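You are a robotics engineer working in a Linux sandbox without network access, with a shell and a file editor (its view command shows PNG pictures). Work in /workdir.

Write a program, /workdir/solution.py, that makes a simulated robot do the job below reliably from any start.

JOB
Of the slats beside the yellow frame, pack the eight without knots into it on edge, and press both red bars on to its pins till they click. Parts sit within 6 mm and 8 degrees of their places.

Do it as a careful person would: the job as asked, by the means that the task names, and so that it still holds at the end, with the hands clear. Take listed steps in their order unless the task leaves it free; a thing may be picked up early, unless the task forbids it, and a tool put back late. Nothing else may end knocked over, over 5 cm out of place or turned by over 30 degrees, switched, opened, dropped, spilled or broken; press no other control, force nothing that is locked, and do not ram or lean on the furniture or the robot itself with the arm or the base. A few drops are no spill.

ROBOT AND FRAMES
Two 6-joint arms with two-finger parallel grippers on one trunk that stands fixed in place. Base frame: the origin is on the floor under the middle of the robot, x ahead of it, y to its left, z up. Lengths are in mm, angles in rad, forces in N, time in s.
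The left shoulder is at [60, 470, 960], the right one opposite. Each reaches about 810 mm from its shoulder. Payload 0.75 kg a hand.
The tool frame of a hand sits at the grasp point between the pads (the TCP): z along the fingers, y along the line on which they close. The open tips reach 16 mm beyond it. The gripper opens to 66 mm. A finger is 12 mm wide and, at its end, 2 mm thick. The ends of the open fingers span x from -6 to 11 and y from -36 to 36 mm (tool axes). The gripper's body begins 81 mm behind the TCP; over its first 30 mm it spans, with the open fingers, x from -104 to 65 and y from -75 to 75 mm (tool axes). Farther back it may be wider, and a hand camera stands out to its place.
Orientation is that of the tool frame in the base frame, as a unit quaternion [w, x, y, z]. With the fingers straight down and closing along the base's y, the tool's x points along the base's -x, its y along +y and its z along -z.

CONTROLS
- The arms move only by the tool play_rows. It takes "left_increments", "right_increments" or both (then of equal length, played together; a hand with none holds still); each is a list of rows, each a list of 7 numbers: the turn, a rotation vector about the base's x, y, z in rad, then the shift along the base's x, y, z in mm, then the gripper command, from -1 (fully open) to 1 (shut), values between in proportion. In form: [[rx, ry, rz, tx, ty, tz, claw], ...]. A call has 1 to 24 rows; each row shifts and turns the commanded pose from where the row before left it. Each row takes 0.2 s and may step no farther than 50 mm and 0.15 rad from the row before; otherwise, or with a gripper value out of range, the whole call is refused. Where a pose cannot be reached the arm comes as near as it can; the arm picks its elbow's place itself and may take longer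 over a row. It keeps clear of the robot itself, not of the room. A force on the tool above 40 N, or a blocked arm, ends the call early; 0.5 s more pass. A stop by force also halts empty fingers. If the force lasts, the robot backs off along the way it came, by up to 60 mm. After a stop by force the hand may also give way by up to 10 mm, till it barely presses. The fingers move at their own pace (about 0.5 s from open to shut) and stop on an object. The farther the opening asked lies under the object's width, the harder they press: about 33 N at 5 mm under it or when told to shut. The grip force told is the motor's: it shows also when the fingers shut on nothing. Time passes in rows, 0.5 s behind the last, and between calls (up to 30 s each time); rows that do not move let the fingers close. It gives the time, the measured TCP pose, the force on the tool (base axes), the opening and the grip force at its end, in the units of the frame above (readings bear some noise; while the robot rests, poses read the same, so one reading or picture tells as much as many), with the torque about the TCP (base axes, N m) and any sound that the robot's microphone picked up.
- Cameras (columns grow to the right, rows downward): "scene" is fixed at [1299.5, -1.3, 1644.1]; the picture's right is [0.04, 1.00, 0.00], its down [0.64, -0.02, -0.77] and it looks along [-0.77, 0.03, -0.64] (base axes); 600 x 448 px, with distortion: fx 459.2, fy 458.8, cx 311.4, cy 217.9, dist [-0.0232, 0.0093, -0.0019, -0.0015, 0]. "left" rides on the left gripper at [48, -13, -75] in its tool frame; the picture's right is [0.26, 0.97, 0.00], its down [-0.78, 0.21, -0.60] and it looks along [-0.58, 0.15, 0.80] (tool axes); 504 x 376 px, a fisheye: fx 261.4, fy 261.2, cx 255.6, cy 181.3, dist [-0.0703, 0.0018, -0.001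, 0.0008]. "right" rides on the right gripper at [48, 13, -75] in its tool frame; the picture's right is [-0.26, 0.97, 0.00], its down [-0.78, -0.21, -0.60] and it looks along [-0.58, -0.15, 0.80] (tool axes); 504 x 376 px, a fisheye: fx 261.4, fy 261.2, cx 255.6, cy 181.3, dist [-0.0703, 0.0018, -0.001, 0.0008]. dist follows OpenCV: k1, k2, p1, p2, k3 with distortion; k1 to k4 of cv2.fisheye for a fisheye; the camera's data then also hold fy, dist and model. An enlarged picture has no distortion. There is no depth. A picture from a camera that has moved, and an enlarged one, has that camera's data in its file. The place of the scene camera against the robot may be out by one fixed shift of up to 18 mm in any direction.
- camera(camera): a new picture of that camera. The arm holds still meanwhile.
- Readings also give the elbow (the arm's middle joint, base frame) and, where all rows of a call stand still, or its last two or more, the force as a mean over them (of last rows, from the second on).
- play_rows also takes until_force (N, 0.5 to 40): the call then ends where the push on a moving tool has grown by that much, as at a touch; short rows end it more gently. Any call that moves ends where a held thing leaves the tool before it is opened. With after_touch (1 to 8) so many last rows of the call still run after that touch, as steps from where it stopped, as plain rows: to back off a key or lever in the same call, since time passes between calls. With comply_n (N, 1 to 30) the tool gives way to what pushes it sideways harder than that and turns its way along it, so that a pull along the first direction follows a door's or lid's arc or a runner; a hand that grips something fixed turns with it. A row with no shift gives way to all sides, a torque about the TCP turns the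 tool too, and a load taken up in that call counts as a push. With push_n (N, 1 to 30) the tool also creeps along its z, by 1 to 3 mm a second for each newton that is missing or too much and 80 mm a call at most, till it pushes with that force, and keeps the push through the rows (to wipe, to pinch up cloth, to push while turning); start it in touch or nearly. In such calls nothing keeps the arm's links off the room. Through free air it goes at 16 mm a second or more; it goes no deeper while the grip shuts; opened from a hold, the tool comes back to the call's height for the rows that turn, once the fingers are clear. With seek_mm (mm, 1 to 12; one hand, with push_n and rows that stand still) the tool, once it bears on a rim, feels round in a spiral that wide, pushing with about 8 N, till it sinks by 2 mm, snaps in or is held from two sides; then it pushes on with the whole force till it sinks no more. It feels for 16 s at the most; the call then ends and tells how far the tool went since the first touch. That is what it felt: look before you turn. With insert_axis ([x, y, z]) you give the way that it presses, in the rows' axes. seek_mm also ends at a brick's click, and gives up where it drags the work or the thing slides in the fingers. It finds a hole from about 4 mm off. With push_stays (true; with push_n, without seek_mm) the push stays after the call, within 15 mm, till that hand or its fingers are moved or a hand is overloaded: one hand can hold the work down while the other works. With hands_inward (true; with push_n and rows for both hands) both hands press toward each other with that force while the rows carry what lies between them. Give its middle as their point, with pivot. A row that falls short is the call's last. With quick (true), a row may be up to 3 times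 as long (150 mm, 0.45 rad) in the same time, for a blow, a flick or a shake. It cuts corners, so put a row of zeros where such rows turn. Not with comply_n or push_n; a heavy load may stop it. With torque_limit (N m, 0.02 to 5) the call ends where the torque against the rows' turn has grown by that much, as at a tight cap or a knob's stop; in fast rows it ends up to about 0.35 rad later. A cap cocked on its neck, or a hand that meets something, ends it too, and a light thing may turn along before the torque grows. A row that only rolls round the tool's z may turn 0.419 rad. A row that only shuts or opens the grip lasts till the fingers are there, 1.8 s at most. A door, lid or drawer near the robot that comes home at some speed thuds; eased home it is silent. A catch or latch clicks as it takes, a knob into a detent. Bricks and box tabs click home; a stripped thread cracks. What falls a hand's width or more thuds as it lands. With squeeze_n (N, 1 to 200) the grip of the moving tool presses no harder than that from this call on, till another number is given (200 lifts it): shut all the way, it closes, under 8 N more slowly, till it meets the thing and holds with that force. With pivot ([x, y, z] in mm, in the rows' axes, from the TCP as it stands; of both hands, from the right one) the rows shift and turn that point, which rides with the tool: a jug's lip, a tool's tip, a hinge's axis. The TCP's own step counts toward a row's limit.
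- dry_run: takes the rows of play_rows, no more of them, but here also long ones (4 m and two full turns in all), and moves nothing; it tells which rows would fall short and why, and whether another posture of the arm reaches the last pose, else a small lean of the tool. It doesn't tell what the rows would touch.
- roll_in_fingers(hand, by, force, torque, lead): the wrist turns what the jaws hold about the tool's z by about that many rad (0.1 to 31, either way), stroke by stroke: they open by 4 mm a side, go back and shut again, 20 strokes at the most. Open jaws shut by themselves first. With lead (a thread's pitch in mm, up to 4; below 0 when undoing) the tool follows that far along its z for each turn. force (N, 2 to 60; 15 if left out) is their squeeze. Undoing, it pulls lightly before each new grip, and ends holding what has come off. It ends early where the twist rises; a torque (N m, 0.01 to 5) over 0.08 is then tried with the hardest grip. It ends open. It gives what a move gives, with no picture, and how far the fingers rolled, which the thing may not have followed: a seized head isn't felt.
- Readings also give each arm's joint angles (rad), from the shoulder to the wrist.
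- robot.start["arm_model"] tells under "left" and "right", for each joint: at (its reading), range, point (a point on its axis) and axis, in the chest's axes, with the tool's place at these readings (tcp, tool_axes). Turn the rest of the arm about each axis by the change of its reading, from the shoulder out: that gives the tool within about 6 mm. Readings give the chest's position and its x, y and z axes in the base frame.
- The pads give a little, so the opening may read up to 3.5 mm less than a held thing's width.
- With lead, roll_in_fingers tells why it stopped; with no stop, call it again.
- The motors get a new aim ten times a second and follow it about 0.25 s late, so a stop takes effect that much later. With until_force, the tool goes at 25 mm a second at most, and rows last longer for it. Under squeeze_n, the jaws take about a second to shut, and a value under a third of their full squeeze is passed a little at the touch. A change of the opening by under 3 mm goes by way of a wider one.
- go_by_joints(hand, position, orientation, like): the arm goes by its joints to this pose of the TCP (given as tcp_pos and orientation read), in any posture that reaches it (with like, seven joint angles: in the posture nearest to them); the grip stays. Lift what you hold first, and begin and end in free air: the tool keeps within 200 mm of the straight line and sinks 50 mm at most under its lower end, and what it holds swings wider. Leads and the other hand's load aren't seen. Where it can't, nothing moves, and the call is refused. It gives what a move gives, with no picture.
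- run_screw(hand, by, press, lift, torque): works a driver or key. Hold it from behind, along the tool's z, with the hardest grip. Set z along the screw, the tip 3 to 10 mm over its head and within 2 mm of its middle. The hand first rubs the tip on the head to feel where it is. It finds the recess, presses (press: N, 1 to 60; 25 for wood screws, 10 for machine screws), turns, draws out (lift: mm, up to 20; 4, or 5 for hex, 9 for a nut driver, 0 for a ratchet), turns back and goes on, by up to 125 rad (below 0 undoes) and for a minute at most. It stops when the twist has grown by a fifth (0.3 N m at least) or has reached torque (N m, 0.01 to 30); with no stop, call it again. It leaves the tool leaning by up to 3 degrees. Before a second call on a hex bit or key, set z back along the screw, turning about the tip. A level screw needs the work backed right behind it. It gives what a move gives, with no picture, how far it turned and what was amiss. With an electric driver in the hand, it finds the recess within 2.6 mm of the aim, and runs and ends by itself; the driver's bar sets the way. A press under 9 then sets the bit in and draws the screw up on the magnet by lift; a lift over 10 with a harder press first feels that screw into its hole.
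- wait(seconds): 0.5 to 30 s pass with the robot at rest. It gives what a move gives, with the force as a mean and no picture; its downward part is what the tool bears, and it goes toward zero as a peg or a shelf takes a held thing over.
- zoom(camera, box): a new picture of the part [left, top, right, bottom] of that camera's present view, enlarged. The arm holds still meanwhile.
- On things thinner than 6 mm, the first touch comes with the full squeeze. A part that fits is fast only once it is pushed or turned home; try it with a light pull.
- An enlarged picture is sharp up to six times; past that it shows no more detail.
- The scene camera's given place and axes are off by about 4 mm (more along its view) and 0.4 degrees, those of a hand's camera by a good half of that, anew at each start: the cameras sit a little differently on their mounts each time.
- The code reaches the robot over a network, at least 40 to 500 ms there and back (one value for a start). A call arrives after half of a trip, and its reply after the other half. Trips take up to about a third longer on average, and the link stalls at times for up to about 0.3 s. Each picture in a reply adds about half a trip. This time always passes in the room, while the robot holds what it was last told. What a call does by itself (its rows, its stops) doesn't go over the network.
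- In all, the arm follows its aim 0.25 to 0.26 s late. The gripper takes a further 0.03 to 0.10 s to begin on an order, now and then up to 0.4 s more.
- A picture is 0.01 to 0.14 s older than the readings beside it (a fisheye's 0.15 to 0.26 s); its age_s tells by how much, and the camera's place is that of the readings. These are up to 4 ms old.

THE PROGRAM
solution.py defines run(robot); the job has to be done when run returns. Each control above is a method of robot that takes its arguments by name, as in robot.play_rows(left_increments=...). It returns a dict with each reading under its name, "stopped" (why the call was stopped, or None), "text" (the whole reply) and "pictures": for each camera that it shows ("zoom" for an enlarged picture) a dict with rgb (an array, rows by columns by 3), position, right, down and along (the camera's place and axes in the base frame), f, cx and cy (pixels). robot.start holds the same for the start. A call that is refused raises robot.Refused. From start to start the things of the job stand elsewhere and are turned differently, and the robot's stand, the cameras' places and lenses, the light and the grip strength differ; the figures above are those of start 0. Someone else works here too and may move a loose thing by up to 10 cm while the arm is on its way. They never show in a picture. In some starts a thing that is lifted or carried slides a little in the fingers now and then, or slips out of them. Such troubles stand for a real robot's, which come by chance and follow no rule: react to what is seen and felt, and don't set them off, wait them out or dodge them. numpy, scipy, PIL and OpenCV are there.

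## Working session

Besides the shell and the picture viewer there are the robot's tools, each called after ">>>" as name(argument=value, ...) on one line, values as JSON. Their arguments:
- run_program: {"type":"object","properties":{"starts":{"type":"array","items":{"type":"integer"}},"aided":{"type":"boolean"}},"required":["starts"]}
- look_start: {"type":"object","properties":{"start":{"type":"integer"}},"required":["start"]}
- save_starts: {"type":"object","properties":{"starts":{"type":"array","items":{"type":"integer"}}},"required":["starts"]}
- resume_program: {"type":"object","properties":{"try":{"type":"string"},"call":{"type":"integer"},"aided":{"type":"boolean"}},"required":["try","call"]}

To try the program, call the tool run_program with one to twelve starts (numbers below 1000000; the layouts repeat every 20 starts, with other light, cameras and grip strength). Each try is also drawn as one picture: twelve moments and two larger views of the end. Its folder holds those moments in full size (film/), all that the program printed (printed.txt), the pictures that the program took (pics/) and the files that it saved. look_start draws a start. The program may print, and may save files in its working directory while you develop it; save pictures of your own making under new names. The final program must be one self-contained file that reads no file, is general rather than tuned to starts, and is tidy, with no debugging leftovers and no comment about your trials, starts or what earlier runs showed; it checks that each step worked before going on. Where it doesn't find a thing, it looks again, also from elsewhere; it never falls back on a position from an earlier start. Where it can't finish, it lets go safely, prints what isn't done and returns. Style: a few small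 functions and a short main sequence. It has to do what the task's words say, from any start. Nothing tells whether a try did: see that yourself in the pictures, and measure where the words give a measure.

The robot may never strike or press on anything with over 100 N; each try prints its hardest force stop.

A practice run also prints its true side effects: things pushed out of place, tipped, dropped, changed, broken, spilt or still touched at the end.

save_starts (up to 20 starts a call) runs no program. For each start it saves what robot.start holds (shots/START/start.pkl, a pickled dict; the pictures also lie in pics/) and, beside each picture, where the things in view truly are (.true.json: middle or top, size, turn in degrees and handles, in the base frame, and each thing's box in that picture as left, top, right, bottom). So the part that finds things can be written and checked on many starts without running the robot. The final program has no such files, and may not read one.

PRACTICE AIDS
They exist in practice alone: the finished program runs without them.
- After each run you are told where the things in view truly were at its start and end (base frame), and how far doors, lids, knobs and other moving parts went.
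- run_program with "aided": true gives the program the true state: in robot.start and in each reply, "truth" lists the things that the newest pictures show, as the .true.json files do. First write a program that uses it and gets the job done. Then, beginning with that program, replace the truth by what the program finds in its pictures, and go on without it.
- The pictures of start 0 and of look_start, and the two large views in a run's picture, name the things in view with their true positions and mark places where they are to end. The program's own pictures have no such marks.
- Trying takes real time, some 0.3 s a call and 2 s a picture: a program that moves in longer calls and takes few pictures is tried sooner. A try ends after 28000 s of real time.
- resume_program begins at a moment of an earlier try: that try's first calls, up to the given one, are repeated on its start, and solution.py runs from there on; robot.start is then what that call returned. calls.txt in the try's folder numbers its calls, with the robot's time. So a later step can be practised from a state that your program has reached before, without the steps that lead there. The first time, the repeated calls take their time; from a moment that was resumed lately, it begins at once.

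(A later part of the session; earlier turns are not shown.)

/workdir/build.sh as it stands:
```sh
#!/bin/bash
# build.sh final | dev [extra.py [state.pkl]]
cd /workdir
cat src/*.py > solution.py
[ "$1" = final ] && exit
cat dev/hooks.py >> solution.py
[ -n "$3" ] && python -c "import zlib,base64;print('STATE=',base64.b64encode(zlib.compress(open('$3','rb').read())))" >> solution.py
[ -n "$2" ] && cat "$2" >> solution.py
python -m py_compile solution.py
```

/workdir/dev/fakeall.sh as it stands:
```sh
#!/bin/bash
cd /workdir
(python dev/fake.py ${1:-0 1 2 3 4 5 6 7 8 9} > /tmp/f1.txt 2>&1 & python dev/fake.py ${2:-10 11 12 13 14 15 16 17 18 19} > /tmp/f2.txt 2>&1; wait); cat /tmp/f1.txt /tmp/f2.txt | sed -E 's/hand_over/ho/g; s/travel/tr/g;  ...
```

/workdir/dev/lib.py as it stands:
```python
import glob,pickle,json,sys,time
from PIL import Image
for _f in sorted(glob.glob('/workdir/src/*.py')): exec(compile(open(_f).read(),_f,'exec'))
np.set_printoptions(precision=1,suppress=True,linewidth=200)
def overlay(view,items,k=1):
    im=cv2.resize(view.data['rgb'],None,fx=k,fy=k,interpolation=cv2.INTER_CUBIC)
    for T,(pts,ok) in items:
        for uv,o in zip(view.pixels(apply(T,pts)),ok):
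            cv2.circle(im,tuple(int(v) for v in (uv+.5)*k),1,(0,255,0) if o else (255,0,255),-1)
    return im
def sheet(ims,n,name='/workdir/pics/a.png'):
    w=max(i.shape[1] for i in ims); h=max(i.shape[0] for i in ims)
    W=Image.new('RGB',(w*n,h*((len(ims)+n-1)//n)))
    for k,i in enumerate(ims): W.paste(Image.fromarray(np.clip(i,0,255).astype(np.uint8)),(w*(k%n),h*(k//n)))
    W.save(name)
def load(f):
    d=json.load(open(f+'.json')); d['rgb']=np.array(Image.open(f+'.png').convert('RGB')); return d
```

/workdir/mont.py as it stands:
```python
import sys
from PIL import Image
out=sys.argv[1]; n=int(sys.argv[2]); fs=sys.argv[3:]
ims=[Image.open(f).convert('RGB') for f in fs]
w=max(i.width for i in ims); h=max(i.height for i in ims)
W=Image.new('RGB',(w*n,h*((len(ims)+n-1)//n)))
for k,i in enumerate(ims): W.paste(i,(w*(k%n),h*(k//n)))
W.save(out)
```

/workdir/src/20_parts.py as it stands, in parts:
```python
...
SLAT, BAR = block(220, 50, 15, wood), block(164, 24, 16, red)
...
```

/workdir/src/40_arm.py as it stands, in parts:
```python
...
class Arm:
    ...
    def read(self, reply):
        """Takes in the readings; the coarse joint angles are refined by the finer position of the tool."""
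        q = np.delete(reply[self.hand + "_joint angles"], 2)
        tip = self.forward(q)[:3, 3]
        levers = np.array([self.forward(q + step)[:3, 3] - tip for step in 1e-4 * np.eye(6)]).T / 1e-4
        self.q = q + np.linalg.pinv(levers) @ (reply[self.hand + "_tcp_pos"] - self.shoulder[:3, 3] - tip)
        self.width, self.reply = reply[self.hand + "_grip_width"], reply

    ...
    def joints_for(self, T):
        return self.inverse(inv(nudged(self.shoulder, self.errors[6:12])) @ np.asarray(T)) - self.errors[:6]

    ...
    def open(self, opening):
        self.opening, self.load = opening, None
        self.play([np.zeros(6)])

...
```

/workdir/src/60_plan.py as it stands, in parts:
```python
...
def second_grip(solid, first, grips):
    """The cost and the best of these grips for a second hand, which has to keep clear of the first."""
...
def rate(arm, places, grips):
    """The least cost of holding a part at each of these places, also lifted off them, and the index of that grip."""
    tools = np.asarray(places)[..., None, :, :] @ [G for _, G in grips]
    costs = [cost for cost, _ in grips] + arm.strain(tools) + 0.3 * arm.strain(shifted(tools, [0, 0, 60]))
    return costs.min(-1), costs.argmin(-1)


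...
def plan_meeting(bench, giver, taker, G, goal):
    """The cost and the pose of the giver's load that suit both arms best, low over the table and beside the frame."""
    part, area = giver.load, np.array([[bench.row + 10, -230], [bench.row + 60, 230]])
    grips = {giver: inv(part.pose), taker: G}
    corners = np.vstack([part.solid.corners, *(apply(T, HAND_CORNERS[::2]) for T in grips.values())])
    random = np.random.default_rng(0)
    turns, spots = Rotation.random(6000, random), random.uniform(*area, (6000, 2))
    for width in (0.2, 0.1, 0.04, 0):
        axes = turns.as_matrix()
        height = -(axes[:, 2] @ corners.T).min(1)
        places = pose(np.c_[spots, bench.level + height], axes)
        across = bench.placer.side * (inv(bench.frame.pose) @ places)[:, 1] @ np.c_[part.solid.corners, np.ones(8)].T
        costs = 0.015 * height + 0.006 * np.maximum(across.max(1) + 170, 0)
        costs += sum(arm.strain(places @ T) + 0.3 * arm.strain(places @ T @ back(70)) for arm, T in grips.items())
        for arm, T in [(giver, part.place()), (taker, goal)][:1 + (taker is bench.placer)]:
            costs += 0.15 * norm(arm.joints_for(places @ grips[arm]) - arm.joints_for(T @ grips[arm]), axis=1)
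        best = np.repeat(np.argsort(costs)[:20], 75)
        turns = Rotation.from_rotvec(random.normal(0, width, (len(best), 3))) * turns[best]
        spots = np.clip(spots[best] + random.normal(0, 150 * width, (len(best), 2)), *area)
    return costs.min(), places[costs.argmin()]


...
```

```bash
cd /workdir && cat > /tmp/x.py <<'E'
_pm=plan_meeting
def plan_meeting(bench,giver,taker,G,goal):
    c,T=_pm(bench,giver,taker,G,goal)
    if taker is bench.placer and len(bench.packed)==N: print(giver.hand,round(c,2),round(second_grip(SLAT,inv(giver.load.pose),[(0,G)])[0],2),round(np.degrees(np.arcsin(G[0,2]))),(T[:3,3]-[bench.row,0,800]).round(),'x',(T[:3,0]*10).round(),'giver',(giver.joints_for(T@inv(giver.load.pose))*57.3).round().astype(int),'taker',(taker.joints_for(T@G)*57.3).round().astype(int),(taker.joints_for(goal@G)*57.3).round().astype(int))
    if len(bench.packed)>N: raise SystemExit
    return c,T
import os; N=int(os.environ['N'])
E
sed '/^for s in map/i exec(open("/tmp/x.py").read())' dev/fake.py > /tmp/fake2.py; N=0 python /tmp/fake2.py 4 | cut -c1-200;  N=1 python /tmp/fake2.py 11 | cut -c1-200 | head -4
```

```text
right 1.44 0.11 0 [  10. -126.  124.] x [10. -1.  0.] giver [24 37 75 52 86  1] taker [  55   43   57   35   49 -149] [  56   41   66    0   73 -125]
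right 1.63 0.11 0 [  10. -140.  119.] x [-10.   2.  -0.] giver [24 36 75 43 86 13] taker [52 45 61 58 45  8] [  56   41   66    0   73 -125]
right 1.35 0.11 0 [  10. -136.  124.] x [-10.   2.  -0.] giver [ 70   5 121 -51  41 -60] taker [ 50  45  72  89  45 -20] [  56   41   66    0   73 -125]
right 1.55 0.11 0 [  10. -122.  147.] x [10. -0. -3.] giver [  57   -3  117   -6   34 -103] taker [  49   42   66   67   49 -159] [  56   41   66    0   73 -125]
FAIL SystemExit() pick1.move
4 213 9 strain=-0.43@calibrate0.travel q2=0.91@hand_over0.travel hf=6.53@pick1.move hh=34.87@hand_over0.move edge=4.21@pack0.travel high=-206.01@pack0.travel hl=34.26@hand_over0.travel meet 211 220 []
left 2.82 0.08 35 [ 10.  70. 121.] x [-6.  8. -1.] giver [ 25  32  83  51  49 132] taker [38 52 54 73 36 15] [  49   52   53  -35   62 -106]
left 2.01 0.26 25 [ 10.  69. 143.] x [ 9. -2. -3.] giver [  37   26   78   21   45 -151] taker [  43   49   49   25   32 -120] [  47   56   42  -22   70 -117]
left 3.12 0.08 35 [ 10.  64. 158.] x [7. 6. 4.] giver [ 18  49  63  94  65 -43] taker [  51   47   49  -26   31 -157] [  49   52   53  -35   62 -106]
left 3.23 0.27 25 [ 10.  77. 205.] x [ -1.   0. -10.] giver [ 42  29  60 -17  46  24] taker [ 40  46  50  51  33 -52] [  47   56   42  -22   70 -117]
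```

```bash
cd /workdir && sed -i 's/costs += 0.15 \* norm(arm.joints_for/costs += 0.3 * norm(arm.joints_for/; s/0.3 \* arm.strain(shifted(tools, \[0, 0, 60\]))/0.5 * arm.strain(shifted(tools, [0, 0, 85]))/' src/60_plan.py && dev/fakeall.sh
```

```text
Still running in the background as job /tmp/bash_jobs.1000/84d64147453b (pid 3067).
```

```bash
cat /tmp/bash_jobs.1000/84d64147453b/stdout | cut -c1-170
```

```text
0 1050 57 strain=-0.52@ho7.s q2=0.73@park8.tr hf=6.88@cu2.s hh=16@ho7.m edge=-67@clip8.m high=-175@ho0.tr hl=36@ho2.tr meet 148 207 []
1 1008 64 strain=-0.43@ho0.tr q2=0.86@pack0.tr hf=10@pick0.m hh=19@ho0.m edge=-53@pick8.m high=-184@ho0.tr hl=28@ho0.tr meet 176 208 []
2 994 69 strain=-0.38@ho4.tr q2=0.93@park8.tr hf=10@take1.shut hh=22@ho8.m edge=-25@clip8.m high=-191@ho1.tr hl=31@ho4.tr meet 194 218 []
3 1057 67 strain=-0.49@pick8.m q2=0.73@park8.tr hf=7.97@take1.shut edge=-63@clip8.m high=-178@ho0.tr hh=17@ho0.m hl=29@draw0.shut meet 123 222 
4 983 63 strain=-0.43@cal0.tr q2=0.92@ho2.tr hf=6.24@take1.shut hh=20@take1.shut edge=-63@clip8.m high=-204@pack2.tr hl=30@ho0.tr meet 165 230 []
5 1059 63 strain=-0.47@ho0.tr q2=0.89@ho2.tr hf=7.01@take1.shut edge=-62@clip8.m high=-170@ho1.tr hh=25@ho7.s hl=36@ho0.tr meet 180 261 
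6 1056 59 strain=-0.48@cal0.tr q2=0.75@cal0.tr hf=8.7@take1.shut edge=-67@clip8.m high=-176@ho0.tr hh=20@ho8.m hl=36@ho8.tr meet 173 275 
7 1050 54 strain=-0.4@cal0.tr q2=0.8@cal0.tr hf=11@take0.shut hh=22@take7.shut edge=-79@clip8.m high=-165@pack2.tr hl=37@ho4.tr meet 196 277 
8 1016 47 strain=-0.4@cal0.tr q2=0.95@ho6.tr hf=8.86@take0.shut hh=22@ho8.m edge=-75@clip8.m high=-212@pack0.tr hl=32@ho6.tr meet 185 246 []
9 1014 47 strain=-0.41@ho6.tr q2=0.88@ho0.tr hf=6.62@take0.shut hh=19@ho0.m edge=-60@clip8.m high=-162@pack0.tr hl=33@ho6.tr meet 106 203 []
10 1060 57 strain=-0.65@cal0.tr q2=0.67@cal0.tr hf=11@cu2.s edge=-71@clip8.m high=-174@ho1.tr hh=15@ho1.m hl=36@ho4.tr meet 163 237 
11 1082 64 strain=-0.8@pack0.tr q2=0.59@pack0.tr hf=6.05@cu0.m edge=-78@clip8.m high=-222@pack0.tr hh=10@ho3.m hl=24@draw0.s meet 96 174 
12 1042 72 strain=-0.35@ho1.tr q2=0.93@ho1.tr hf=11@cu3.m edge=-73@clip8.s high=-209@pack0.tr hh=28@ho8.s hl=32@ho4.tr meet 135 232 
13 1057 67 strain=-0.5@ho7.s q2=0.71@clip8.m hf=9.72@take0.shut edge=-63@clip8.m high=-178@ho3.tr hh=11@ho0.m hl=14@draw0.shut meet 100 202 
14 1052 64 strain=-0.62@cal0.tr q2=0.69@park0.tr hf=7.33@take1.shut edge=-63@clip8.m high=-172@ho0.tr hh=22@ho8.m hl=36@ho1.tr meet 184 271 
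15 1018 60 strain=-0.52@ho7.s q2=0.81@pack0.tr hf=11@cu3.m edge=-74@clip8.m high=-179@ho1.tr hh=17@ho3.s hl=34@ho4.tr meet 65 186 []
16 1041 57 strain=-0.44@ho6.s q2=0.82@park0.tr hf=11@cu4.m edge=-62@clip8.m high=-183@ho0.tr hh=14@take5.shut hl=36@ho8.tr meet 146 217 
17 1027 53 strain=-0.31@ho0.tr q2=0.96@ho8.s hf=11@cu4.m edge=-27@pick8.m high=-207@pack0.tr hh=27@ho5.s hl=32@ho4.tr meet 190 275 
18 1016 47 strain=-0.51@ho0.tr q2=0.76@pick1.tr hf=11@cu4.m hh=20@take3.shut edge=-70@clip8.m high=-179@pack2.tr hl=32@ho5.tr meet 184 252 []
19 1044 46 strain=-0.33@ho4.tr q2=0.91@clip8.m hf=11@cu4.m hh=22@ho7.s edge=-71@clip8.s high=-167@ho0.tr hl=37@ho4.tr meet 186 269 
```

```bash
cd /workdir && ./build.sh dev
```

```text
(no output)
```

>>> run_program(starts=[1,3,4,7,8,10,11,12], aided=true)

```text
start 1: the program ran to its end; ended at 1440 s after 748 calls; force stops 0; side effects: none; picture: runs/012_start1/film.png
truly, at the start (base frame, mm): pack frame middle [460.0, 77.0, 840.0], turned -89.0 degrees; clean short slat middle [444.0, 223.0, 807.0], turned 6.0 degrees; clean short slat middle [437.0, 313.0, 807.0], turned 2.0 degrees; clean short slat middle [426.0, 474.0, 807.0], turned 1.0 degrees; clean short slat middle [434.0, 541.0, 807.0], turned 0.0 degrees; clean short slat middle [424.0, -49.0, 807.0], turned -2.0 degrees; clean short slat middle [416.0, -207.0, 807.0], turned 6.0 degrees; clean short slat middle [402.0, -292.0, 807.0], turned -3.0 degrees; clean short slat middle [382.0, -387.0, 807.0], turned 5.0 degrees; keeper bar middle [453.0, 623.0, 808.0], turned 171.0 degrees; keeper bar middle [365.0, -473.0, 808.0], turned -163.0 degrees; knotty short slat middle [403.0, -130.0, 807.0], turned 1.0 degrees; meter on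 key middle [578.0, -170.0, 825.0], slid to -0.0 (shut 0.0, open 2.0); rubber stamp middle [580.0, -260.0, 839.0], turned -82.0 degrees; moisture meter middle [610.0, -170.0, 813.0], turned -90.0 degrees; knotty short slat middle [403.0, 392.0, 807.0], turned 0.0 degrees
truly, at the end (base frame, mm): pack frame middle [463.0, 70.0, 840.0], turned -87.0 degrees; clean short slat middle [464.0, 16.0, 841.0], turned -177.0 degrees; clean short slat middle [466.0, 46.0, 841.0], turned -177.0 degrees; clean short slat middle [465.0, 76.0, 841.0], turned 3.0 degrees; clean short slat middle [461.0, 106.0, 841.0], turned 3.0 degrees; clean short slat middle [467.0, 31.0, 841.0], turned -177.0 degrees; clean short slat middle [464.0, 61.0, 841.0], turned 3.0 degrees; clean short slat middle [461.0, 91.0, 841.0], turned 3.0 degrees; clean short slat middle [459.0, 121.0, 841.0], turned 3.0 degrees; keeper bar middle [531.0, 73.0, 875.0], turned 93.0 degrees; keeper bar middle [395.0, 67.0, 875.0], turned 93.0 degrees; knotty short slat middle [403.0, 392.0, 807.0], turned 0.0 degrees; sanding block middle [600.0, -485.0, 815.0], turned -6.0 degrees; ink pad middle [620.0, -370.0, 808.0], turned -90.0 degrees; rubber stamp middle [580.0, -260.0, 839.0], turned -82.0 degrees; knotty short slat middle [403.0, -130.0, 807.0], turned 1.0 degrees
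truly, parts that move: meter on key slides from 0 (shut) to 2 (open) mm: -0 at the start, -0 to -0 on the way, -0 at the end
a part slipped out of the right hand
a part slipped out of the right hand

start 3: the program ran to its end; ended at 1509 s after 722 calls; force stops 0; side effects: none; picture: runs/012_start3/film.png
truly, at the start (base frame, mm): pack frame middle [514.0, 32.0, 840.0], turned -92.0 degrees; clean short slat middle [547.0, 175.0, 807.0], turned -8.0 degrees; clean short slat middle [538.0, 262.0, 807.0], turned -2.0 degrees; clean short slat middle [506.0, 412.0, 807.0], turned -1.0 degrees; clean short slat middle [514.0, 505.0, 807.0], turned 5.0 degrees; clean short slat middle [536.0, -104.0, 807.0], turned -4.0 degrees; clean short slat middle [520.0, -268.0, 807.0], turned -1.0 degrees; clean short slat middle [485.0, -353.0, 807.0], turned 0.0 degrees; clean short slat middle [504.0, -434.0, 807.0], turned 1.0 degrees; keeper bar middle [570.0, 573.0, 808.0], turned -2.0 degrees; keeper bar middle [489.0, -562.0, 808.0], turned -64.0 degrees; knotty short slat middle [503.0, -180.0, 807.0], turned 1.0 degrees; meter on key middle [678.0, -220.0, 825.0], slid to -0.0 (shut 0.0, open 2.0); knotty short slat middle [503.0, 342.0, 807.0], turned 0.0 degrees; rubber stamp middle [680.0, -310.0, 839.0], turned -82.0 degrees
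truly, at the end (base frame, mm): pack frame middle [496.0, 105.0, 840.0], turned -93.0 degrees; clean short slat middle [493.0, 51.0, 841.0], turned 177.0 degrees; clean short slat middle [496.0, 65.0, 841.0], turned 177.0 degrees; clean short slat middle [498.0, 95.0, 841.0], turned -3.0 degrees; clean short slat middle [499.0, 110.0, 841.0], turned -3.0 degrees; clean short slat middle [497.0, 80.0, 841.0], turned -3.0 degrees; clean short slat middle [498.0, 125.0, 841.0], turned -3.0 degrees; clean short slat middle [499.0, 140.0, 841.0], turned -3.0 degrees; clean short slat middle [498.0, 156.0, 841.0], turned -3.0 degrees; keeper bar middle [564.0, 101.0, 875.0], turned -93.0 degrees; keeper bar middle [429.0, 109.0, 875.0], turned 87.0 degrees; knotty short slat middle [503.0, 342.0, 807.0], turned 0.0 degrees; knotty short slat middle [503.0, -180.0, 807.0], turned 1.0 degrees; rubber stamp middle [680.0, -310.0, 839.0], turned -82.0 degrees; ink pad middle [720.0, -420.0, 808.0], turned -90.0 degrees; meter on key middle [678.0, -220.0, 825.0], slid to -0.0 (shut 0.0, open 2.0)
truly, parts that move: meter on key slides from 0 (shut) to 2 (open) mm: -0 at the start, -0 to -0 on the way, -0 at the end

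start 4: the program ran to its end; ended at 1493 s after 691 calls; force stops 0; side effects: none; picture: runs/012_start4/film.png
truly, at the start (base frame, mm): pack frame middle [359.0, 75.0, 840.0], turned -91.0 degrees; clean short slat middle [396.0, 208.0, 807.0], turned 3.0 degrees; clean short slat middle [361.0, 294.0, 807.0], turned 4.0 degrees; clean short slat middle [328.0, 487.0, 807.0], turned -2.0 degrees; clean short slat middle [355.0, 556.0, 807.0], turned 0.0 degrees; clean short slat middle [387.0, -51.0, 807.0], turned -3.0 degrees; clean short slat middle [354.0, -223.0, 807.0], turned -2.0 degrees; clean short slat middle [333.0, -296.0, 807.0], turned 1.0 degrees; clean short slat middle [345.0, -366.0, 807.0], turned 0.0 degrees; keeper bar middle [388.0, 658.0, 808.0], turned -28.0 degrees; keeper bar middle [334.0, -490.0, 808.0], turned 84.0 degrees; knotty short slat middle [353.0, -130.0, 807.0], turned 1.0 degrees; meter on key middle [528.0, -170.0, 825.0], slid to -0.0 (shut 0.0, open 2.0); knotty short slat middle [354.0, 392.0, 807.0], turned 0.0 degrees; rubber stamp middle [530.0, -260.0, 839.0], turned -82.0 degrees; moisture meter middle [560.0, -170.0, 813.0], turned -90.0 degrees
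truly, at the end (base frame, mm): pack frame middle [363.0, 63.0, 840.0], turned -91.0 degrees; clean short slat middle [365.0, 9.0, 841.0], turned -1.0 degrees; clean short slat middle [362.0, 39.0, 841.0], turned 179.0 degrees; clean short slat middle [362.0, 69.0, 841.0], turned 179.0 degrees; clean short slat middle [365.0, 99.0, 841.0], turned 179.0 degrees; clean short slat middle [363.0, 24.0, 841.0], turned 179.0 degrees; clean short slat middle [364.0, 54.0, 841.0], turned -1.0 degrees; clean short slat middle [363.0, 84.0, 841.0], turned -1.0 degrees; clean short slat middle [364.0, 114.0, 841.0], turned -1.0 degrees; keeper bar middle [431.0, 62.0, 875.0], turned 89.0 degrees; keeper bar middle [295.0, 65.0, 875.0], turned 89.0 degrees; knotty short slat middle [354.0, 392.0, 807.0], turned 0.0 degrees; rubber stamp middle [530.0, -260.0, 839.0], turned -82.0 degrees; ink pad middle [570.0, -370.0, 808.0], turned -90.0 degrees; sanding block middle [550.0, -485.0, 815.0], turned -6.0 degrees; knotty short slat middle [353.0, -130.0, 807.0], turned 1.0 degrees
truly, parts that move: meter on key slides from 0 (shut) to 2 (open) mm: -0 at the start, -0 to -0 on the way, -0 at the end

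start 7: the program ran to its end; ended at 1664 s after 758 calls; force stops 0; side effects: none; picture: runs/012_start7/film.png
truly, at the start (base frame, mm): pack frame middle [525.0, 101.0, 840.0], turned -90.0 degrees; clean short slat middle [538.0, 228.0, 807.0], turned -1.0 degrees; clean short slat middle [483.0, 305.0, 807.0], turned 2.0 degrees; clean short slat middle [519.0, 486.0, 807.0], turned 0.0 degrees; clean short slat middle [488.0, 557.0, 807.0], turned -2.0 degrees; clean short slat middle [592.0, -42.0, 807.0], turned -6.0 degrees; clean short slat middle [491.0, -226.0, 807.0], turned 0.0 degrees; clean short slat middle [505.0, -294.0, 807.0], turned 1.0 degrees; clean short slat middle [494.0, -366.0, 807.0], turned 1.0 degrees; keeper bar middle [470.0, 654.0, 808.0], turned -14.0 degrees; keeper bar middle [497.0, -496.0, 808.0], turned -26.0 degrees; knotty short slat middle [503.0, -130.0, 807.0], turned 1.0 degrees; rubber stamp middle [680.0, -260.0, 839.0], turned -82.0 degrees
truly, at the end (base frame, mm): pack frame middle [484.0, 158.0, 840.0], turned -88.0 degrees; clean short slat middle [487.0, 103.0, 841.0], turned -178.0 degrees; clean short slat middle [488.0, 118.0, 841.0], turned -178.0 degrees; clean short slat middle [487.0, 149.0, 841.0], turned 2.0 degrees; clean short slat middle [486.0, 164.0, 841.0], turned -178.0 degrees; clean short slat middle [490.0, 134.0, 847.0], turned 2.0 degrees; clean short slat middle [486.0, 179.0, 841.0], turned 2.0 degrees; clean short slat middle [473.0, -191.0, 807.0], turned 1.0 degrees; clean short slat middle [494.0, -366.0, 807.0], turned 1.0 degrees; keeper bar middle [470.0, 654.0, 808.0], turned -14.0 degrees; keeper bar middle [497.0, -496.0, 808.0], turned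 -26.0 degrees; knotty short slat middle [503.0, 392.0, 807.0], turned 0.0 degrees; knotty short slat middle [503.0, -130.0, 807.0], turned 1.0 degrees; wood crumb middle [684.0, 462.0, 802.0], turned -68.0 degrees; rubber stamp middle [680.0, -260.0, 839.0], turned -82.0 degrees; ink pad middle [720.0, -370.0, 808.0], turned -90.0 degrees
truly, parts that move: meter on key slides from 0 (shut) to 2 (open) mm: -0 at the start, -0 to -0 on the way, -0 at the end
a part slipped out of the right hand
a part is not where it was expected
a part is not where it was expected
a part is not where it was expected
a part is not where it was expected
a part slipped out of the right hand
a part is not where it was expected
a part is not where it was expected

start 8: the program ran to its end; ended at 1308 s after 696 calls; force stops 0; side effects: none; picture: runs/012_start8/film.png
truly, at the start (base frame, mm): pack frame middle [387.0, 82.0, 840.0], turned -92.0 degrees; clean short slat middle [421.0, 219.0, 807.0], turned 178.0 degrees; clean short slat middle [509.0, 321.0, 807.0], turned 1.0 degrees; clean short slat middle [377.0, 486.0, 807.0], turned 2.0 degrees; clean short slat middle [403.0, 566.0, 807.0], turned -4.0 degrees; clean short slat middle [377.0, -61.0, 807.0], turned 1.0 degrees; clean short slat middle [381.0, -199.0, 807.0], turned 180.0 degrees; clean short slat middle [421.0, -286.0, 807.0], turned -1.0 degrees; clean short slat middle [386.0, -373.0, 807.0], turned 1.0 degrees; keeper bar middle [361.0, 662.0, 808.0], turned 180.0 degrees; keeper bar middle [369.0, -504.0, 808.0], turned -1.0 degrees; knotty short slat middle [403.0, -130.0, 807.0], turned 1.0 degrees; meter on key middle [578.0, -170.0, 825.0], slid to -0.0 (shut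 0.0, open 2.0); knotty short slat middle [404.0, 392.0, 807.0], turned 0.0 degrees; rubber stamp middle [580.0, -260.0, 839.0], turned -82.0 degrees; moisture meter middle [610.0, -170.0, 813.0], turned -90.0 degrees
truly, at the end (base frame, mm): pack frame middle [387.0, 81.0, 840.0], turned -92.0 degrees; clean short slat middle [387.0, 26.0, 841.0], turned 178.0 degrees; clean short slat middle [387.0, 56.0, 841.0], turned -2.0 degrees; clean short slat middle [389.0, 86.0, 841.0], turned -2.0 degrees; clean short slat middle [388.0, 116.0, 841.0], turned -2.0 degrees; clean short slat middle [387.0, 41.0, 841.0], turned -2.0 degrees; clean short slat middle [386.0, 71.0, 841.0], turned 178.0 degrees; clean short slat middle [386.0, 102.0, 841.0], turned -2.0 degrees; clean short slat middle [390.0, 133.0, 841.0], turned -2.0 degrees; keeper bar middle [455.0, 78.0, 875.0], turned -92.0 degrees; keeper bar middle [319.0, 84.0, 875.0], turned -92.0 degrees; knotty short slat middle [404.0, 392.0, 807.0], turned 0.0 degrees; rubber stamp middle [580.0, -260.0, 839.0], turned -82.0 degrees; ink pad middle [620.0, -370.0, 808.0], turned -90.0 degrees; sanding block middle [600.0, -485.0, 815.0], turned -6.0 degrees; knotty short slat middle [403.0, -130.0, 807.0], turned 1.0 degrees
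truly, parts that move: meter on key slides from 0 (shut) to 2 (open) mm: -0 at the start, -0 to -0 on the way, -0 at the end

start 10: the program ran to its end; ended at 1364 s after 634 calls; force stops 0; side effects: none; picture: runs/012_start10/film.png
truly, at the start (base frame, mm): pack frame middle [610.0, 93.0, 840.0], turned -94.0 degrees; clean short slat middle [582.0, 238.0, 807.0], turned -2.0 degrees; clean short slat middle [540.0, 317.0, 807.0], turned 1.0 degrees; clean short slat middle [534.0, 458.0, 807.0], turned 0.0 degrees; clean short slat middle [559.0, 540.0, 807.0], turned -3.0 degrees; clean short slat middle [546.0, -54.0, 807.0], turned -4.0 degrees; clean short slat middle [559.0, -216.0, 807.0], turned 5.0 degrees; clean short slat middle [555.0, -294.0, 807.0], turned 1.0 degrees; clean short slat middle [556.0, -385.0, 807.0], turned -1.0 degrees; keeper bar middle [595.0, 659.0, 808.0], turned -20.0 degrees; keeper bar middle [510.0, -468.0, 808.0], turned -165.0 degrees; knotty short slat middle [553.0, -130.0, 807.0], turned 1.0 degrees; knotty short slat middle [553.0, 392.0, 807.0], turned 0.0 degrees; meter on key middle [728.0, -170.0, 825.0], slid to -0.0 (shut 0.0, open 2.0)
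truly, at the end (base frame, mm): pack frame middle [552.0, 155.0, 840.0], turned -84.0 degrees; clean short slat middle [560.0, 101.0, 841.0], turned -174.0 degrees; clean short slat middle [558.0, 116.0, 841.0], turned -174.0 degrees; clean short slat middle [554.0, 145.0, 841.0], turned 6.0 degrees; clean short slat middle [553.0, 161.0, 841.0], turned -174.0 degrees; clean short slat middle [555.0, 130.0, 841.0], turned 6.0 degrees; clean short slat middle [552.0, 176.0, 841.0], turned 6.0 degrees; clean short slat middle [549.0, 191.0, 841.0], turned 6.0 degrees; clean short slat middle [547.0, 206.0, 841.0], turned 6.0 degrees; keeper bar middle [620.0, 162.0, 875.0], turned -84.0 degrees; keeper bar middle [510.0, -468.0, 808.0], turned -165.0 degrees; knotty short slat middle [553.0, 392.0, 807.0], turned 0.0 degrees; knotty short slat middle [553.0, -130.0, 807.0], turned 1.0 degrees
truly, parts that move: meter on key slides from 0 (shut) to 2 (open) mm: -0 at the start, -0 to -0 on the way, -0 at the end
a part is not where it was expected
e.pose[:3, 3], round(np.degrees(heading(self.frame.pose)), 1))
    ~~~~~~~^^^^^^
  File "solution.py", line 602, in survey
    self.find_frame()
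    ~~~~~~~~~~~~~~~^^
  File "solution.py", line 594, in find_frame
    raise Trouble("the frame is not found")
<run_path>.Trouble: the frame is not found

start 11: the program ran to its end; ended at 1429 s after 728 calls; force stops 0; side effects: keeper is still touched; picture: runs/012_start11/film.png
truly, at the start (base frame, mm): pack frame middle [558.0, -13.0, 840.0], turned -90.0 degrees; clean short slat middle [590.0, 135.0, 807.0], turned -1.0 degrees; clean short slat middle [627.0, 218.0, 807.0], turned 2.0 degrees; clean short slat middle [576.0, 358.0, 807.0], turned 1.0 degrees; clean short slat middle [536.0, 449.0, 807.0], turned -1.0 degrees; clean short slat middle [596.0, -150.0, 807.0], turned 3.0 degrees; clean short slat middle [547.0, -317.0, 807.0], turned 4.0 degrees; clean short slat middle [547.0, -395.0, 807.0], turned -3.0 degrees; clean short slat middle [536.0, -471.0, 807.0], turned 0.0 degrees; keeper bar middle [506.0, 541.0, 808.0], turned -7.0 degrees; keeper bar middle [510.0, -601.0, 808.0], turned 66.0 degrees; knotty short slat middle [553.0, -230.0, 807.0], turned 1.0 degrees; knotty short slat middle [553.0, 292.0, 807.0], turned 0.0 degrees
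truly, at the end (base frame, mm): pack frame middle [529.0, -63.0, 840.0], turned -94.0 degrees; clean short slat middle [533.0, -39.0, 841.0], turned -4.0 degrees; clean short slat middle [530.0, -69.0, 841.0], turned -4.0 degrees; clean short slat middle [529.0, -99.0, 841.0], turned 176.0 degrees; clean short slat middle [526.0, -114.0, 841.0], turned -3.0 degrees; clean short slat middle [534.0, -9.0, 841.0], turned -4.0 degrees; clean short slat middle [533.0, -24.0, 841.0], turned 176.0 degrees; clean short slat middle [531.0, -54.0, 841.0], turned 176.0 degrees; clean short slat middle [530.0, -84.0, 841.0], turned -4.0 degrees; keeper bar middle [506.0, 541.0, 808.0], turned -7.0 degrees; keeper bar middle [510.0, -602.0, 903.0], turned 66.0 degrees; sanding block middle [750.0, -585.0, 815.0], turned -6.0 degrees; marker pen middle [760.0, -660.0, 809.0], turned -4.0 degrees; ink pad middle [770.0, -470.0, 808.0], turned -90.0 degrees; knotty short slat middle [553.0, 292.0, 807.0], turned 0.0 degrees; rubber stamp middle [730.0, -360.0, 839.0], turned -82.0 degrees
truly, parts that move: meter on key slides from 0 (shut) to 2 (open) mm: -0 at the start, -0 to -0 on the way, -0 at the end
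the right arm does not reach
the right arm does not reach
the right arm does not reach
the right arm does not reach
the right arm does not reach
the right arm does not reach
the right arm does not reach
the right arm does not reach

start 12: the program ran to its end; ended at 1696 s after 857 calls; force stops 0; side effects: keeper is still touched; picture: runs/012_start12/film.png
truly, at the start (base frame, mm): pack frame middle [458.0, -12.0, 840.0], turned 91.0 degrees; clean short slat middle [426.0, 122.0, 807.0], turned 6.0 degrees; clean short slat middle [453.0, 213.0, 807.0], turned -3.0 degrees; clean short slat middle [388.0, 383.0, 807.0], turned 2.0 degrees; clean short slat middle [410.0, 462.0, 807.0], turned -5.0 degrees; clean short slat middle [381.0, -156.0, 807.0], turned -1.0 degrees; clean short slat middle [405.0, -304.0, 807.0], turned -3.0 degrees; clean short slat middle [397.0, -393.0, 807.0], turned 7.0 degrees; clean short slat middle [390.0, -490.0, 807.0], turned -1.0 degrees; keeper bar middle [459.0, 555.0, 808.0], turned -18.0 degrees; keeper bar middle [336.0, -609.0, 808.0], turned -58.0 degrees; knotty short slat middle [403.0, -230.0, 807.0], turned 1.0 degrees; knotty short slat middle [403.0, 292.0, 807.0], turned 0.0 degrees; meter on key middle [578.0, -270.0, 825.0], slid to -0.0 (shut 0.0, open 2.0); rubber stamp middle [580.0, -360.0, 839.0], turned -82.0 degrees; moisture meter middle [610.0, -270.0, 813.0], turned -90.0 degrees
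truly, at the end (base frame, mm): pack frame middle [401.0, -78.0, 840.0], turned 88.0 degrees; clean short slat middle [402.0, -54.0, 841.0], turned -2.0 degrees; clean short slat middle [403.0, -84.0, 841.0], turned -2.0 degrees; clean short slat middle [402.0, -114.0, 841.0], turned -2.0 degrees; clean short slat middle [399.0, -131.0, 841.0], turned -2.0 degrees; clean short slat middle [404.0, -24.0, 841.0], turned -2.0 degrees; clean short slat middle [405.0, -39.0, 841.0], turned -2.0 degrees; clean short slat middle [403.0, -69.0, 841.0], turned -2.0 degrees; clean short slat middle [403.0, -99.0, 841.0], turned -2.0 degrees; keeper bar middle [418.0, 23.0, 919.0], turned -99.0 degrees; keeper bar middle [469.0, -80.0, 875.0], turned -92.0 degrees; knotty short slat middle [403.0, 292.0, 807.0], turned 0.0 degrees; knotty short slat middle [403.0, -230.0, 807.0], turned 1.0 degrees; meter on key middle [578.0, -270.0, 825.0], slid to -0.0 (shut 0.0, open 2.0); moisture meter middle [610.0, -270.0, 813.0], turned -90.0 degrees; rubber stamp middle [580.0, -360.0, 839.0], turned -82.0 degrees
truly, parts that move: meter on key slides from 0 (shut) to 2 (open) mm: -0 at the start, -0 to -0 on the way, -0 at the end; gauge plunger slides from 0 (shut) to 40 (open) mm: -0 at the start, -0 to -0 on the way, -0 at the end
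a part is not where it was expected
a part is not where it was expected
a part is not where it was expected
a part is not where it was expected
a part is not where it was expected
a bar does not click
a bar does not click
a bar does not click
```

```bash
cd /workdir
for s in 1 7 10 11 12; do echo "=== $s"; grep -E -B3 "TROUBLE" runs/012_start$s/log.txt | grep -E "TROUBLE|look|REPLY" | sed -E 's/frame\[.*//; s/a part is not where it was expected/NOTWHERE/' | cut -c1-190 | awk '!(/does not reach/ && n++>0)'; grep "odd" runs/012_start$s/log.txt | cut -c1-150 | awk '{k=$4$5$6; if(k!=p)print; p=k}' | head -4; done
```

```text
=== 1
 545 1081.7 look080 pick r 69/72 73/78 ends 37/39 cam [-0.  -0.1  0.3  0.2  0.4  0.2] slat[-0.  -0.  -0.3 -0.   0.5 -0. ]
 547 1085.6 REPLY play_rows ['stopped in row 6 (right hand): the held thing left the tool; the commanded pose ']
 547 1085.6 TROUBLE pick a part slipped out of the right hand ('r', array([ 450.2, -371.5,  854.9]))
 679 1311.8 REPLY play_rows ['stopped in row 9 (right hand): the held thing left the tool; the commanded pose ']
 679 1311.8 TROUBLE hand_over a part slipped out of the right hand ('r', array([ 427.2, -434.7,  925. ]))
 680 1311.8    odd kee[530.0, 73.0, 875.0]/92.0/0
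=== 7
 568 1167.4 REPLY play_rows ['stopped in row 12 (right hand): the held thing left the tool; the commanded pose']
 568 1167.4 TROUBLE hand_over a part slipped out of the right hand ('r', array([ 416. , -207.3,  930.1]))
 591 1231.7 look074 pick l 0/0 33/38 ends 0/5 cam [  0.    0.   -0.    0.  -11.6  -1.4] slat[0. 0. 0. 0. 0. 0.]
 591 1231.7 TROUBLE pick NOTWHERE
 614 1296.8 look075 pick l 0/0 32/37 ends 0/5 cam [  0.    0.   -0.    0.  -11.8  -1.4] slat[0. 0. 0. 0. 0. 0.]
 614 1296.8 TROUBLE pick NOTWHERE
 637 1360.2 look076 pick l 0/0 33/38 ends 0/5 cam [  0.    0.   -0.    0.  -11.6  -1.4] slat[0. 0. 0. 0. 0. 0.]
 637 1360.2 TROUBLE pick NOTWHERE
 660 1424.1 look077 pick l 0/0 32/37 ends 0/5 cam [  0.    0.   -0.    0.  -11.6  -1.4] slat[0. 0. 0. 0. 0. 0.]
 660 1424.1 TROUBLE pick NOTWHERE
 693 1505.2 REPLY play_rows ['stopped in row 18 (right hand): the held thing left the tool; the commanded pose']
 693 1505.2 TROUBLE hand_over a part slipped out of the right hand ('r', array([414.9, -98.8, 942.8]))
 716 1564.5 look081 pick l 0/0 33/37 ends 0/4 cam [  0.    0.   -0.    0.  -11.6  -1.4] slat[0. 0. 0. 0. 0. 0.]
 716 1564.5 TROUBLE pick NOTWHERE
 739 1617.9 look082 pick l 0/0 34/39 ends 1/5 cam [  0.    0.    0.    3.1 -11.7  -1.3] slat[0. 0. 0. 0. 0. 0.]
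 739 1617.9 TROUBLE pick NOTWHERE
 569 1167.4    odd cle[489.0, 134.0, 847.0]/2.0/90
 661 1424.1    odd cle[490.0, 134.0, 847.0]/2.0/90
=== 10
 622 1331.3 look094 clip l 147/152 84/87 6/31 173/190 ends 40/43 43/49 cam [-0.1 -0.  -0.1  0.1 -0.1 -0.1] bar[0. 0. 0. 0. 0. 0.] 
 622 1331.3 TROUBLE clip NOTWHERE
 623 1331.3    odd kee[620.0, 162.0, 875.0]/-84.0/0
=== 11
 646 1275.5 look091 pick r 126/128 119/151 ends 31/34 cam [-0.2  0.   0.   0.2  0.3 -0.4] bar[-0.  -0.  -0.   0.   0.1  0. ]
 648 1279.3 TROUBLE clip the right arm does not reach ('r', array([ 509.7, -601.6,  857.9]))
 649 1279.3    odd kee[516.0, -604.0, 840.0]/66.0/1
 659 1290.0    odd kee[511.0, -601.0, 905.0]/65.0/0
 669 1309.1    odd kee[508.0, -601.0, 903.0]/66.0/0
 679 1328.0    odd kee[510.0, -600.0, 903.0]/66.0/0
=== 12
  40  118.5 look007 pick r 116/117 138/160 ends 52/54 cam [ 0.1 -0.2 -0.2  0.1 -0.3 -0.1] slat[-0.   0.1  0.2  0.1  0.2 -0.1]
  43  121.6 look008 pick r 3/84 5/145 ends 0/44 cam [-0.   0.  -0.1 -0.   2.4 -0. ] slat[0. 0. 0. 0. 0. 0.]
  43  121.6 TROUBLE pick NOTWHERE
 660 1315.2 look094 clip r 59/60 86/87 17/53 166/184 ends 20/21 43/63 cam [-0.3 -0.   0.2 -1.3  0.6  0.5] bar[0. 0. 0. 0. 0. 0.] 
 660 1315.2 TROUBLE clip NOTWHERE ('r', array([457.2, -85.1, 932.2]))
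 675 1352.5 look095 clip r 60/61 86/87 17/61 170/190 ends 20/21 44/64 cam [-0.3 -0.1  0.2 -1.4  0.6  0.6] bar[0. 0. 0. 0. 0. 0.] 
 675 1352.5 TROUBLE clip NOTWHERE ('r', array([456.1, -83.9, 931.7]))
 696 1398.3 look097 clip r 64/67 87/88 16/57 157/166 ends 23/24 43/55 cam [-1.5  0.3  0.1  0.8  2.8 -0.5] bar[0. 0. 0. 0. 0. 0.] 
 696 1398.3 TROUBLE clip NOTWHERE ('r', array([454.9, -84.8, 915.1]))
 726 1454.7 look100 clip r 127/128 90/91 15/49 156/171 ends 31/33 43/66 cam [-0.5  0.2  0.2 -0.5 -1.   2.3] bar[0. 0. 0. 0. 0. 0.] 
 726 1454.7 TROUBLE clip NOTWHERE
 797 1591.2 TROUBLE clip a bar does not click ('r', array([322. , -71.7, 907.7]))
 824 1635.5 TROUBLE clip a bar does not click ('r', array([320.1, -72. , 901.2]))
 847 1675.0 TROUBLE clip a bar does not click ('r', array([321.4, -76.6, 906.7]))
 661 1315.2    odd kee[473.0, -79.0, 910.0]/-93.0/1
 676 1352.5    odd kee[472.0, -77.0, 910.0]/-93.0/1
 697 1398.3    odd kee[470.0, -80.0, 894.0]/-93.0/0
 727 1454.7    odd kee[470.0, -79.0, 875.0]/-93.0/0
```

```bash
cd /workdir && python mont.py pics/a.png 2 runs/012_start12/look094.jpg runs/012_start10/look094.jpg; awk '$1>=775 && $1<=797' runs/012_start12/log.txt | sed -E 's/truth.*(\[ *-6[0-9.]+ +[-0-9.]+ +[0-9.]+ *\][^ ]*).*/truth \1/' | cut -c1-220;  grep -n "truth" runs/012_start7/log.txt | grep -m3 -B0 " 4[4-9]\. *\]" | cut -c1-200
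```

```text
 777 1557.0   settle r 5 [-0.4  0.2 -0.2 -0.8 -0.6 -3.7]
 778 1558.8   shut r 22.8 33.5 [ 0.  -0.1 -0.   1.1 -0.7  0.7]
 779 1559.8   open l 39.3 [-0.3 -0.3 -0.3  0.4 -3.1  0.8]
 780 1562.7   move l [-0.2 -0.1 -0.3  0.3  1.4  0.2] F [ 7.1 -5.2 -1.9] w 39.3
 784 1571.4 look106 clip r 47/61 91/95 0/11 181/196 ends 21/22 52/53 cam [-0.1  0.7  0.2  2.   0.2 -2.1] bar[-0.   0.7  0.1 -0.6 -0.1 -1.2] frame[-0.   0.1  0.  -0.1 -0.1  0. ]
 784 1571.4      in frame [-68.1  -0.  108.6] [ 0.6 -0.  -0.3]
 784 1571.4      truth [-66.1  -0.5 111. ]-90/1
 786 1575.5   settle r 2 [-0.2 -0.   0.2  0.1 -1.3 -0.5]
 788 1575.5 look107 clip r 44/57 85/89 0/3 178/191 ends 21/22 52/53 cam [-0.   0.   0.  -0.  -0.   0.4] bar[ 0.   0.   0.   0.  -0.1  0.3] frame[-0.   0.  -0.  -0.1  0.   0. ]
 788 1575.5      in frame [-67.8  -1.3  92. ] [-0.2 -0.1  0.1]
 788 1575.5      truth [-65.   -2.4  94. ]-90/1
 793 1582.4   settle r 5 [ 0.2 -0.2 -0.2  0.7  1.   1. ]
 794 1584.4   move r [ 0.6 -0.5 -0.3  1.2  1.   7.5] F [-0.4 -1.6 16.4] w 22.8
 797 1591.2 TROUBLE clip a bar does not click ('r', array([322. , -71.7, 907.7]))
149: 289  613.4      truth [  2.1 -55.2  41. ]0/90 [  2.9 -40.2  41. ]0/90 [  4.2 -15.2  47. ]-1/90
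157: 300  639.8      truth [  2.1 -55.2  41. ]0/90 [  2.9 -40.2  41. ]0/90 [  4.7 -24.3  47. ]0/90
186: 361  766.5      truth [  2.1 -55.2  41. ]0/90 [  2.9 -40.2  41. ]0/90 [  4.7 -24.3  47. ]0/90 [  3.2   2.8 114. ]-1/90
```

View /workdir/pics/a.png

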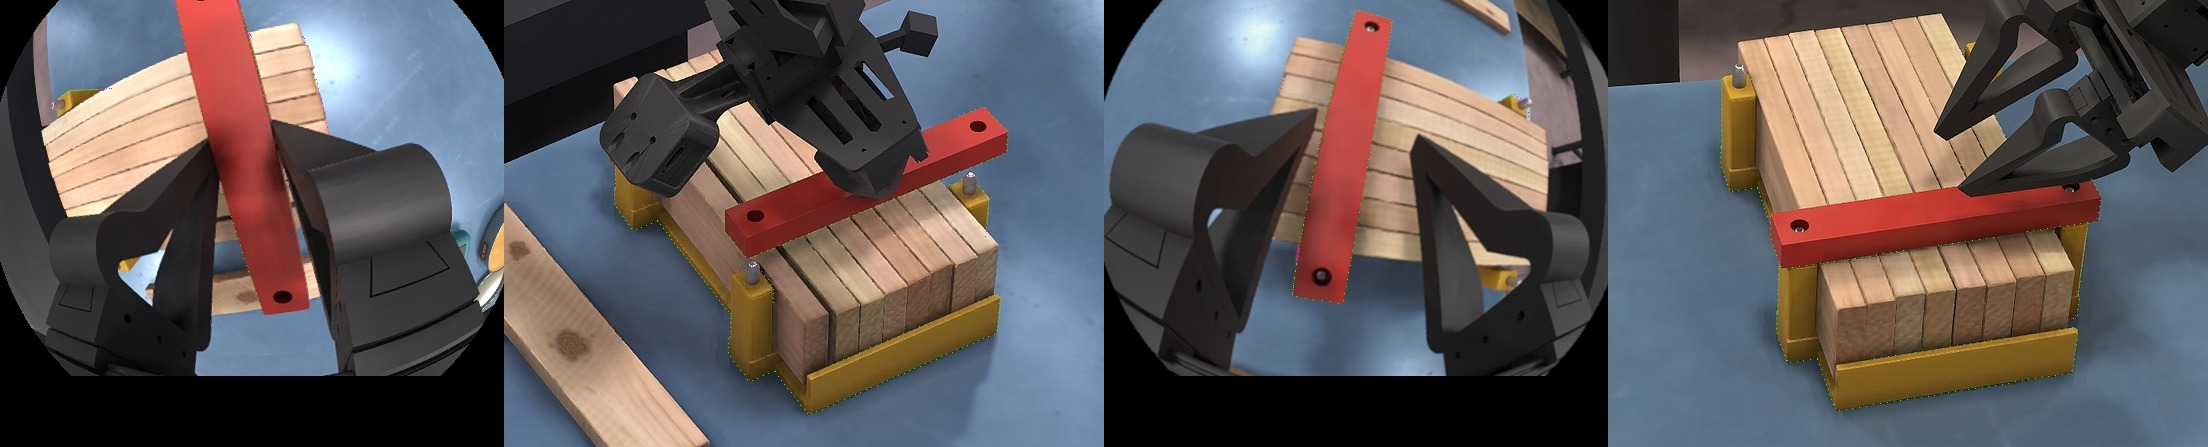

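```bash
cd /workdir && cat > dev/stats.py <<'E'
import re,sys,glob,numpy as np
np.set_printoptions(precision=1,suppress=True,linewidth=200)
num=lambda s:np.array(list(map(float,s.split())))
for f in sorted(glob.glob(f'runs/{sys.argv[1]}_*/log.txt')):
    L=open(f).read().split('\n'); R={}
    for i,l in enumerate(L):
        if 'in frame' in l and 'truth' in L[i+1] and 'TROUBLE' not in L[i+2]:
            e=num(re.search(r'\[([^]]*)\]',l)[1]); ts=[num(x) for x in re.findall(r'\[([^]]*)\]',L[i+1])]
            if not ts: continue
            t=min(ts,key=lambda t:np.linalg.norm(t-e)); k='bar' if ' clip ' in L[i-1] else 'slat'
            k+=('far' if e[0]>0 else 'near') if k=='bar' else ''
            k+='_held' if e[2]>(80 if 'bar' in k else 50) else '_down'
            R.setdefault(k,[]).append(np.r_[e-t,t[0]])
    print(f[5:-8],*[f'{k}{np.mean(v,0)[:3]}±{np.std(v,0)[0]:.1f}' for k,v in sorted(R.items()) if k not in('barfar_down','barnear_down')],'x',np.round([min(v[3] for v in R['slat_down']),max(v[3] for v in R['slat_down'])]))
E
python dev/stats.py 012; awk '$1>=270 && $1<=289' runs/012_start7/log.txt | grep -v "look" | sed -E 's/truth.*(\[[^]]*\][^[]*)$/truth \1/' | cut -c1-120; grep -E "move l.*w [01]\.[0-9]$|move l.*w -" runs/012_start4/log.txt | cut -c1-100 | head -6
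```

```text
012_start1 barfar_held[0.9 0.1 0.2]±0.6 barnear_held[-0.2 -0.9 -1.2]±0.4 slat_down[-0.  -0.4 -0.7]±0.4 slat_held[-0.4 -0.2  0. ]±0.7 x [-1.  2.]
012_start10 barfar_held[-0.8  0.8 -0.8]±0.2 slat_down[ 0.  -0.3 -0.9]±0.5 slat_held[ 0.2 -0.1 -0.3]±0.9 x [-1.  2.]
012_start11 slat_down[-0.   0.3 -0.9]±0.4 slat_held[-0.1 -0.1 -0.2]±0.5 x [-0.  3.]
012_start12 barfar_held[-1.8  0.9 -2.1]±0.2 barnear_held[-2.7  1.3 -2.7]±0.4 slat_down[-0.5  0.  -0.5]±0.4 slat_held[-1.2  0.   0.3]±0.9 x [-0.  2.]
012_start3 barfar_held[-0.2  0.3 -0.7]±0.2 barnear_held[ 1.2 -0.7  0.6]±0.1 slat_down[ 0.1 -0.4 -0.8]±0.7 slat_held[-0.3 -0.3 -0.2]±1.2 x [-1.  2.]
012_start4 barfar_held[ 0.1 -0.5 -0.9]±0.1 barnear_held[-1.2 -0.2 -1.5]±0.2 slat_down[ 0.2 -0.2 -0.9]±0.6 slat_held[-0.1  0.2 -0.1]±0.7 x [-2.  3.]
012_start7 slat_down[ 0.1 -0.2 -0.7]±1.1 slat_held[ 0.1 -0.6 -0.4]±0.4 x [1. 5.]
012_start8 barfar_held[-0.1  0.5 -0.6]±0.1 barnear_held[-1.1  0.6 -0.8]±0.3 slat_down[ 0.  -0.5 -0.6]±0.5 slat_held[ 0.2 -0.6  0.3]±0.7 x [-3.  1.]
 274  592.5      in frame [  8.1 -13.9 116.8] [ 0.4 -1.3 -1.5]
 274  592.5      truth [  8.3 -13.5 117. ]-1/90
 277  598.1   settle l 3 [ 0.1  0.6  0.  -1.1 -0.6 -2.5]
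 278  600.2   move l [-0.5 -0.3 -1.4  2.3 -2.8  4.7] F [ 1.5 -1.4  2.4] w 14.0
 280  600.2      in frame [  1.8 -15.4  68.8] [-0.4 -0.9 -1.4]
 280  600.2      truth [  2.2 -15.1  69. ]-1/89
 283  605.3   settle l 3 [-0.2 -0.1 -0.1  0.4 -0.9  0.6]
 284  607.6   move l [-0.6 -0.9 -1.1  4.4 -2.8  8.1] F [-0.3 -1.9  4.6] w 14.1
 285  608.8   open l 21.4 [ 0.1 -0.  -0.   1.   2.4 -1.8]
 286  612.1   move l [ 1.3  1.4 -2.1 -1.9  0.4 -4.6] F [ 0.9  0.5 -5.2] w 21.4
 287  613.4   open l 65.6 [-0.2  0.  -0.3 -0.  -0.5  2.1]
 289  613.4      in frame [  4.7 -15.1  46.2] [-0.3 -4.  -1.2]
 289  613.4      truth [  4.2 -15.2  47. ]-1/90
 112  282.4   move l [ 0.4 -0.2  0.1  1.7  2.3  0.6] F [-5.4  7.7  1.7] w 0.1
 113  284.0   move l [ 0.4  0.2 -0.1  1.8  0.4  0.9] F [ 7.4 -7.1 -3.7] w 0.1
 114  287.1   move l [ 0.1 -0.1 -0.3  0.6 -0.6  0. ] F [ 0.8 -2.  -4.8] w 0.1
 170  411.3   move l [ 0.1 -0.1  0.2  2.4  1.8  2.1] F [-6.6  9.2  2.4] w 0.0
 171  413.0   move l [0.  0.3 0.  0.7 0.  1.4] F [ 6.3 -7.9 -2.7] w 0.0
 172  415.9   move l [ 0.2 -0.1 -0.1 -0.5 -1.  -0.6] F [ 0.8 -1.1 -5.8] w 0.0
```

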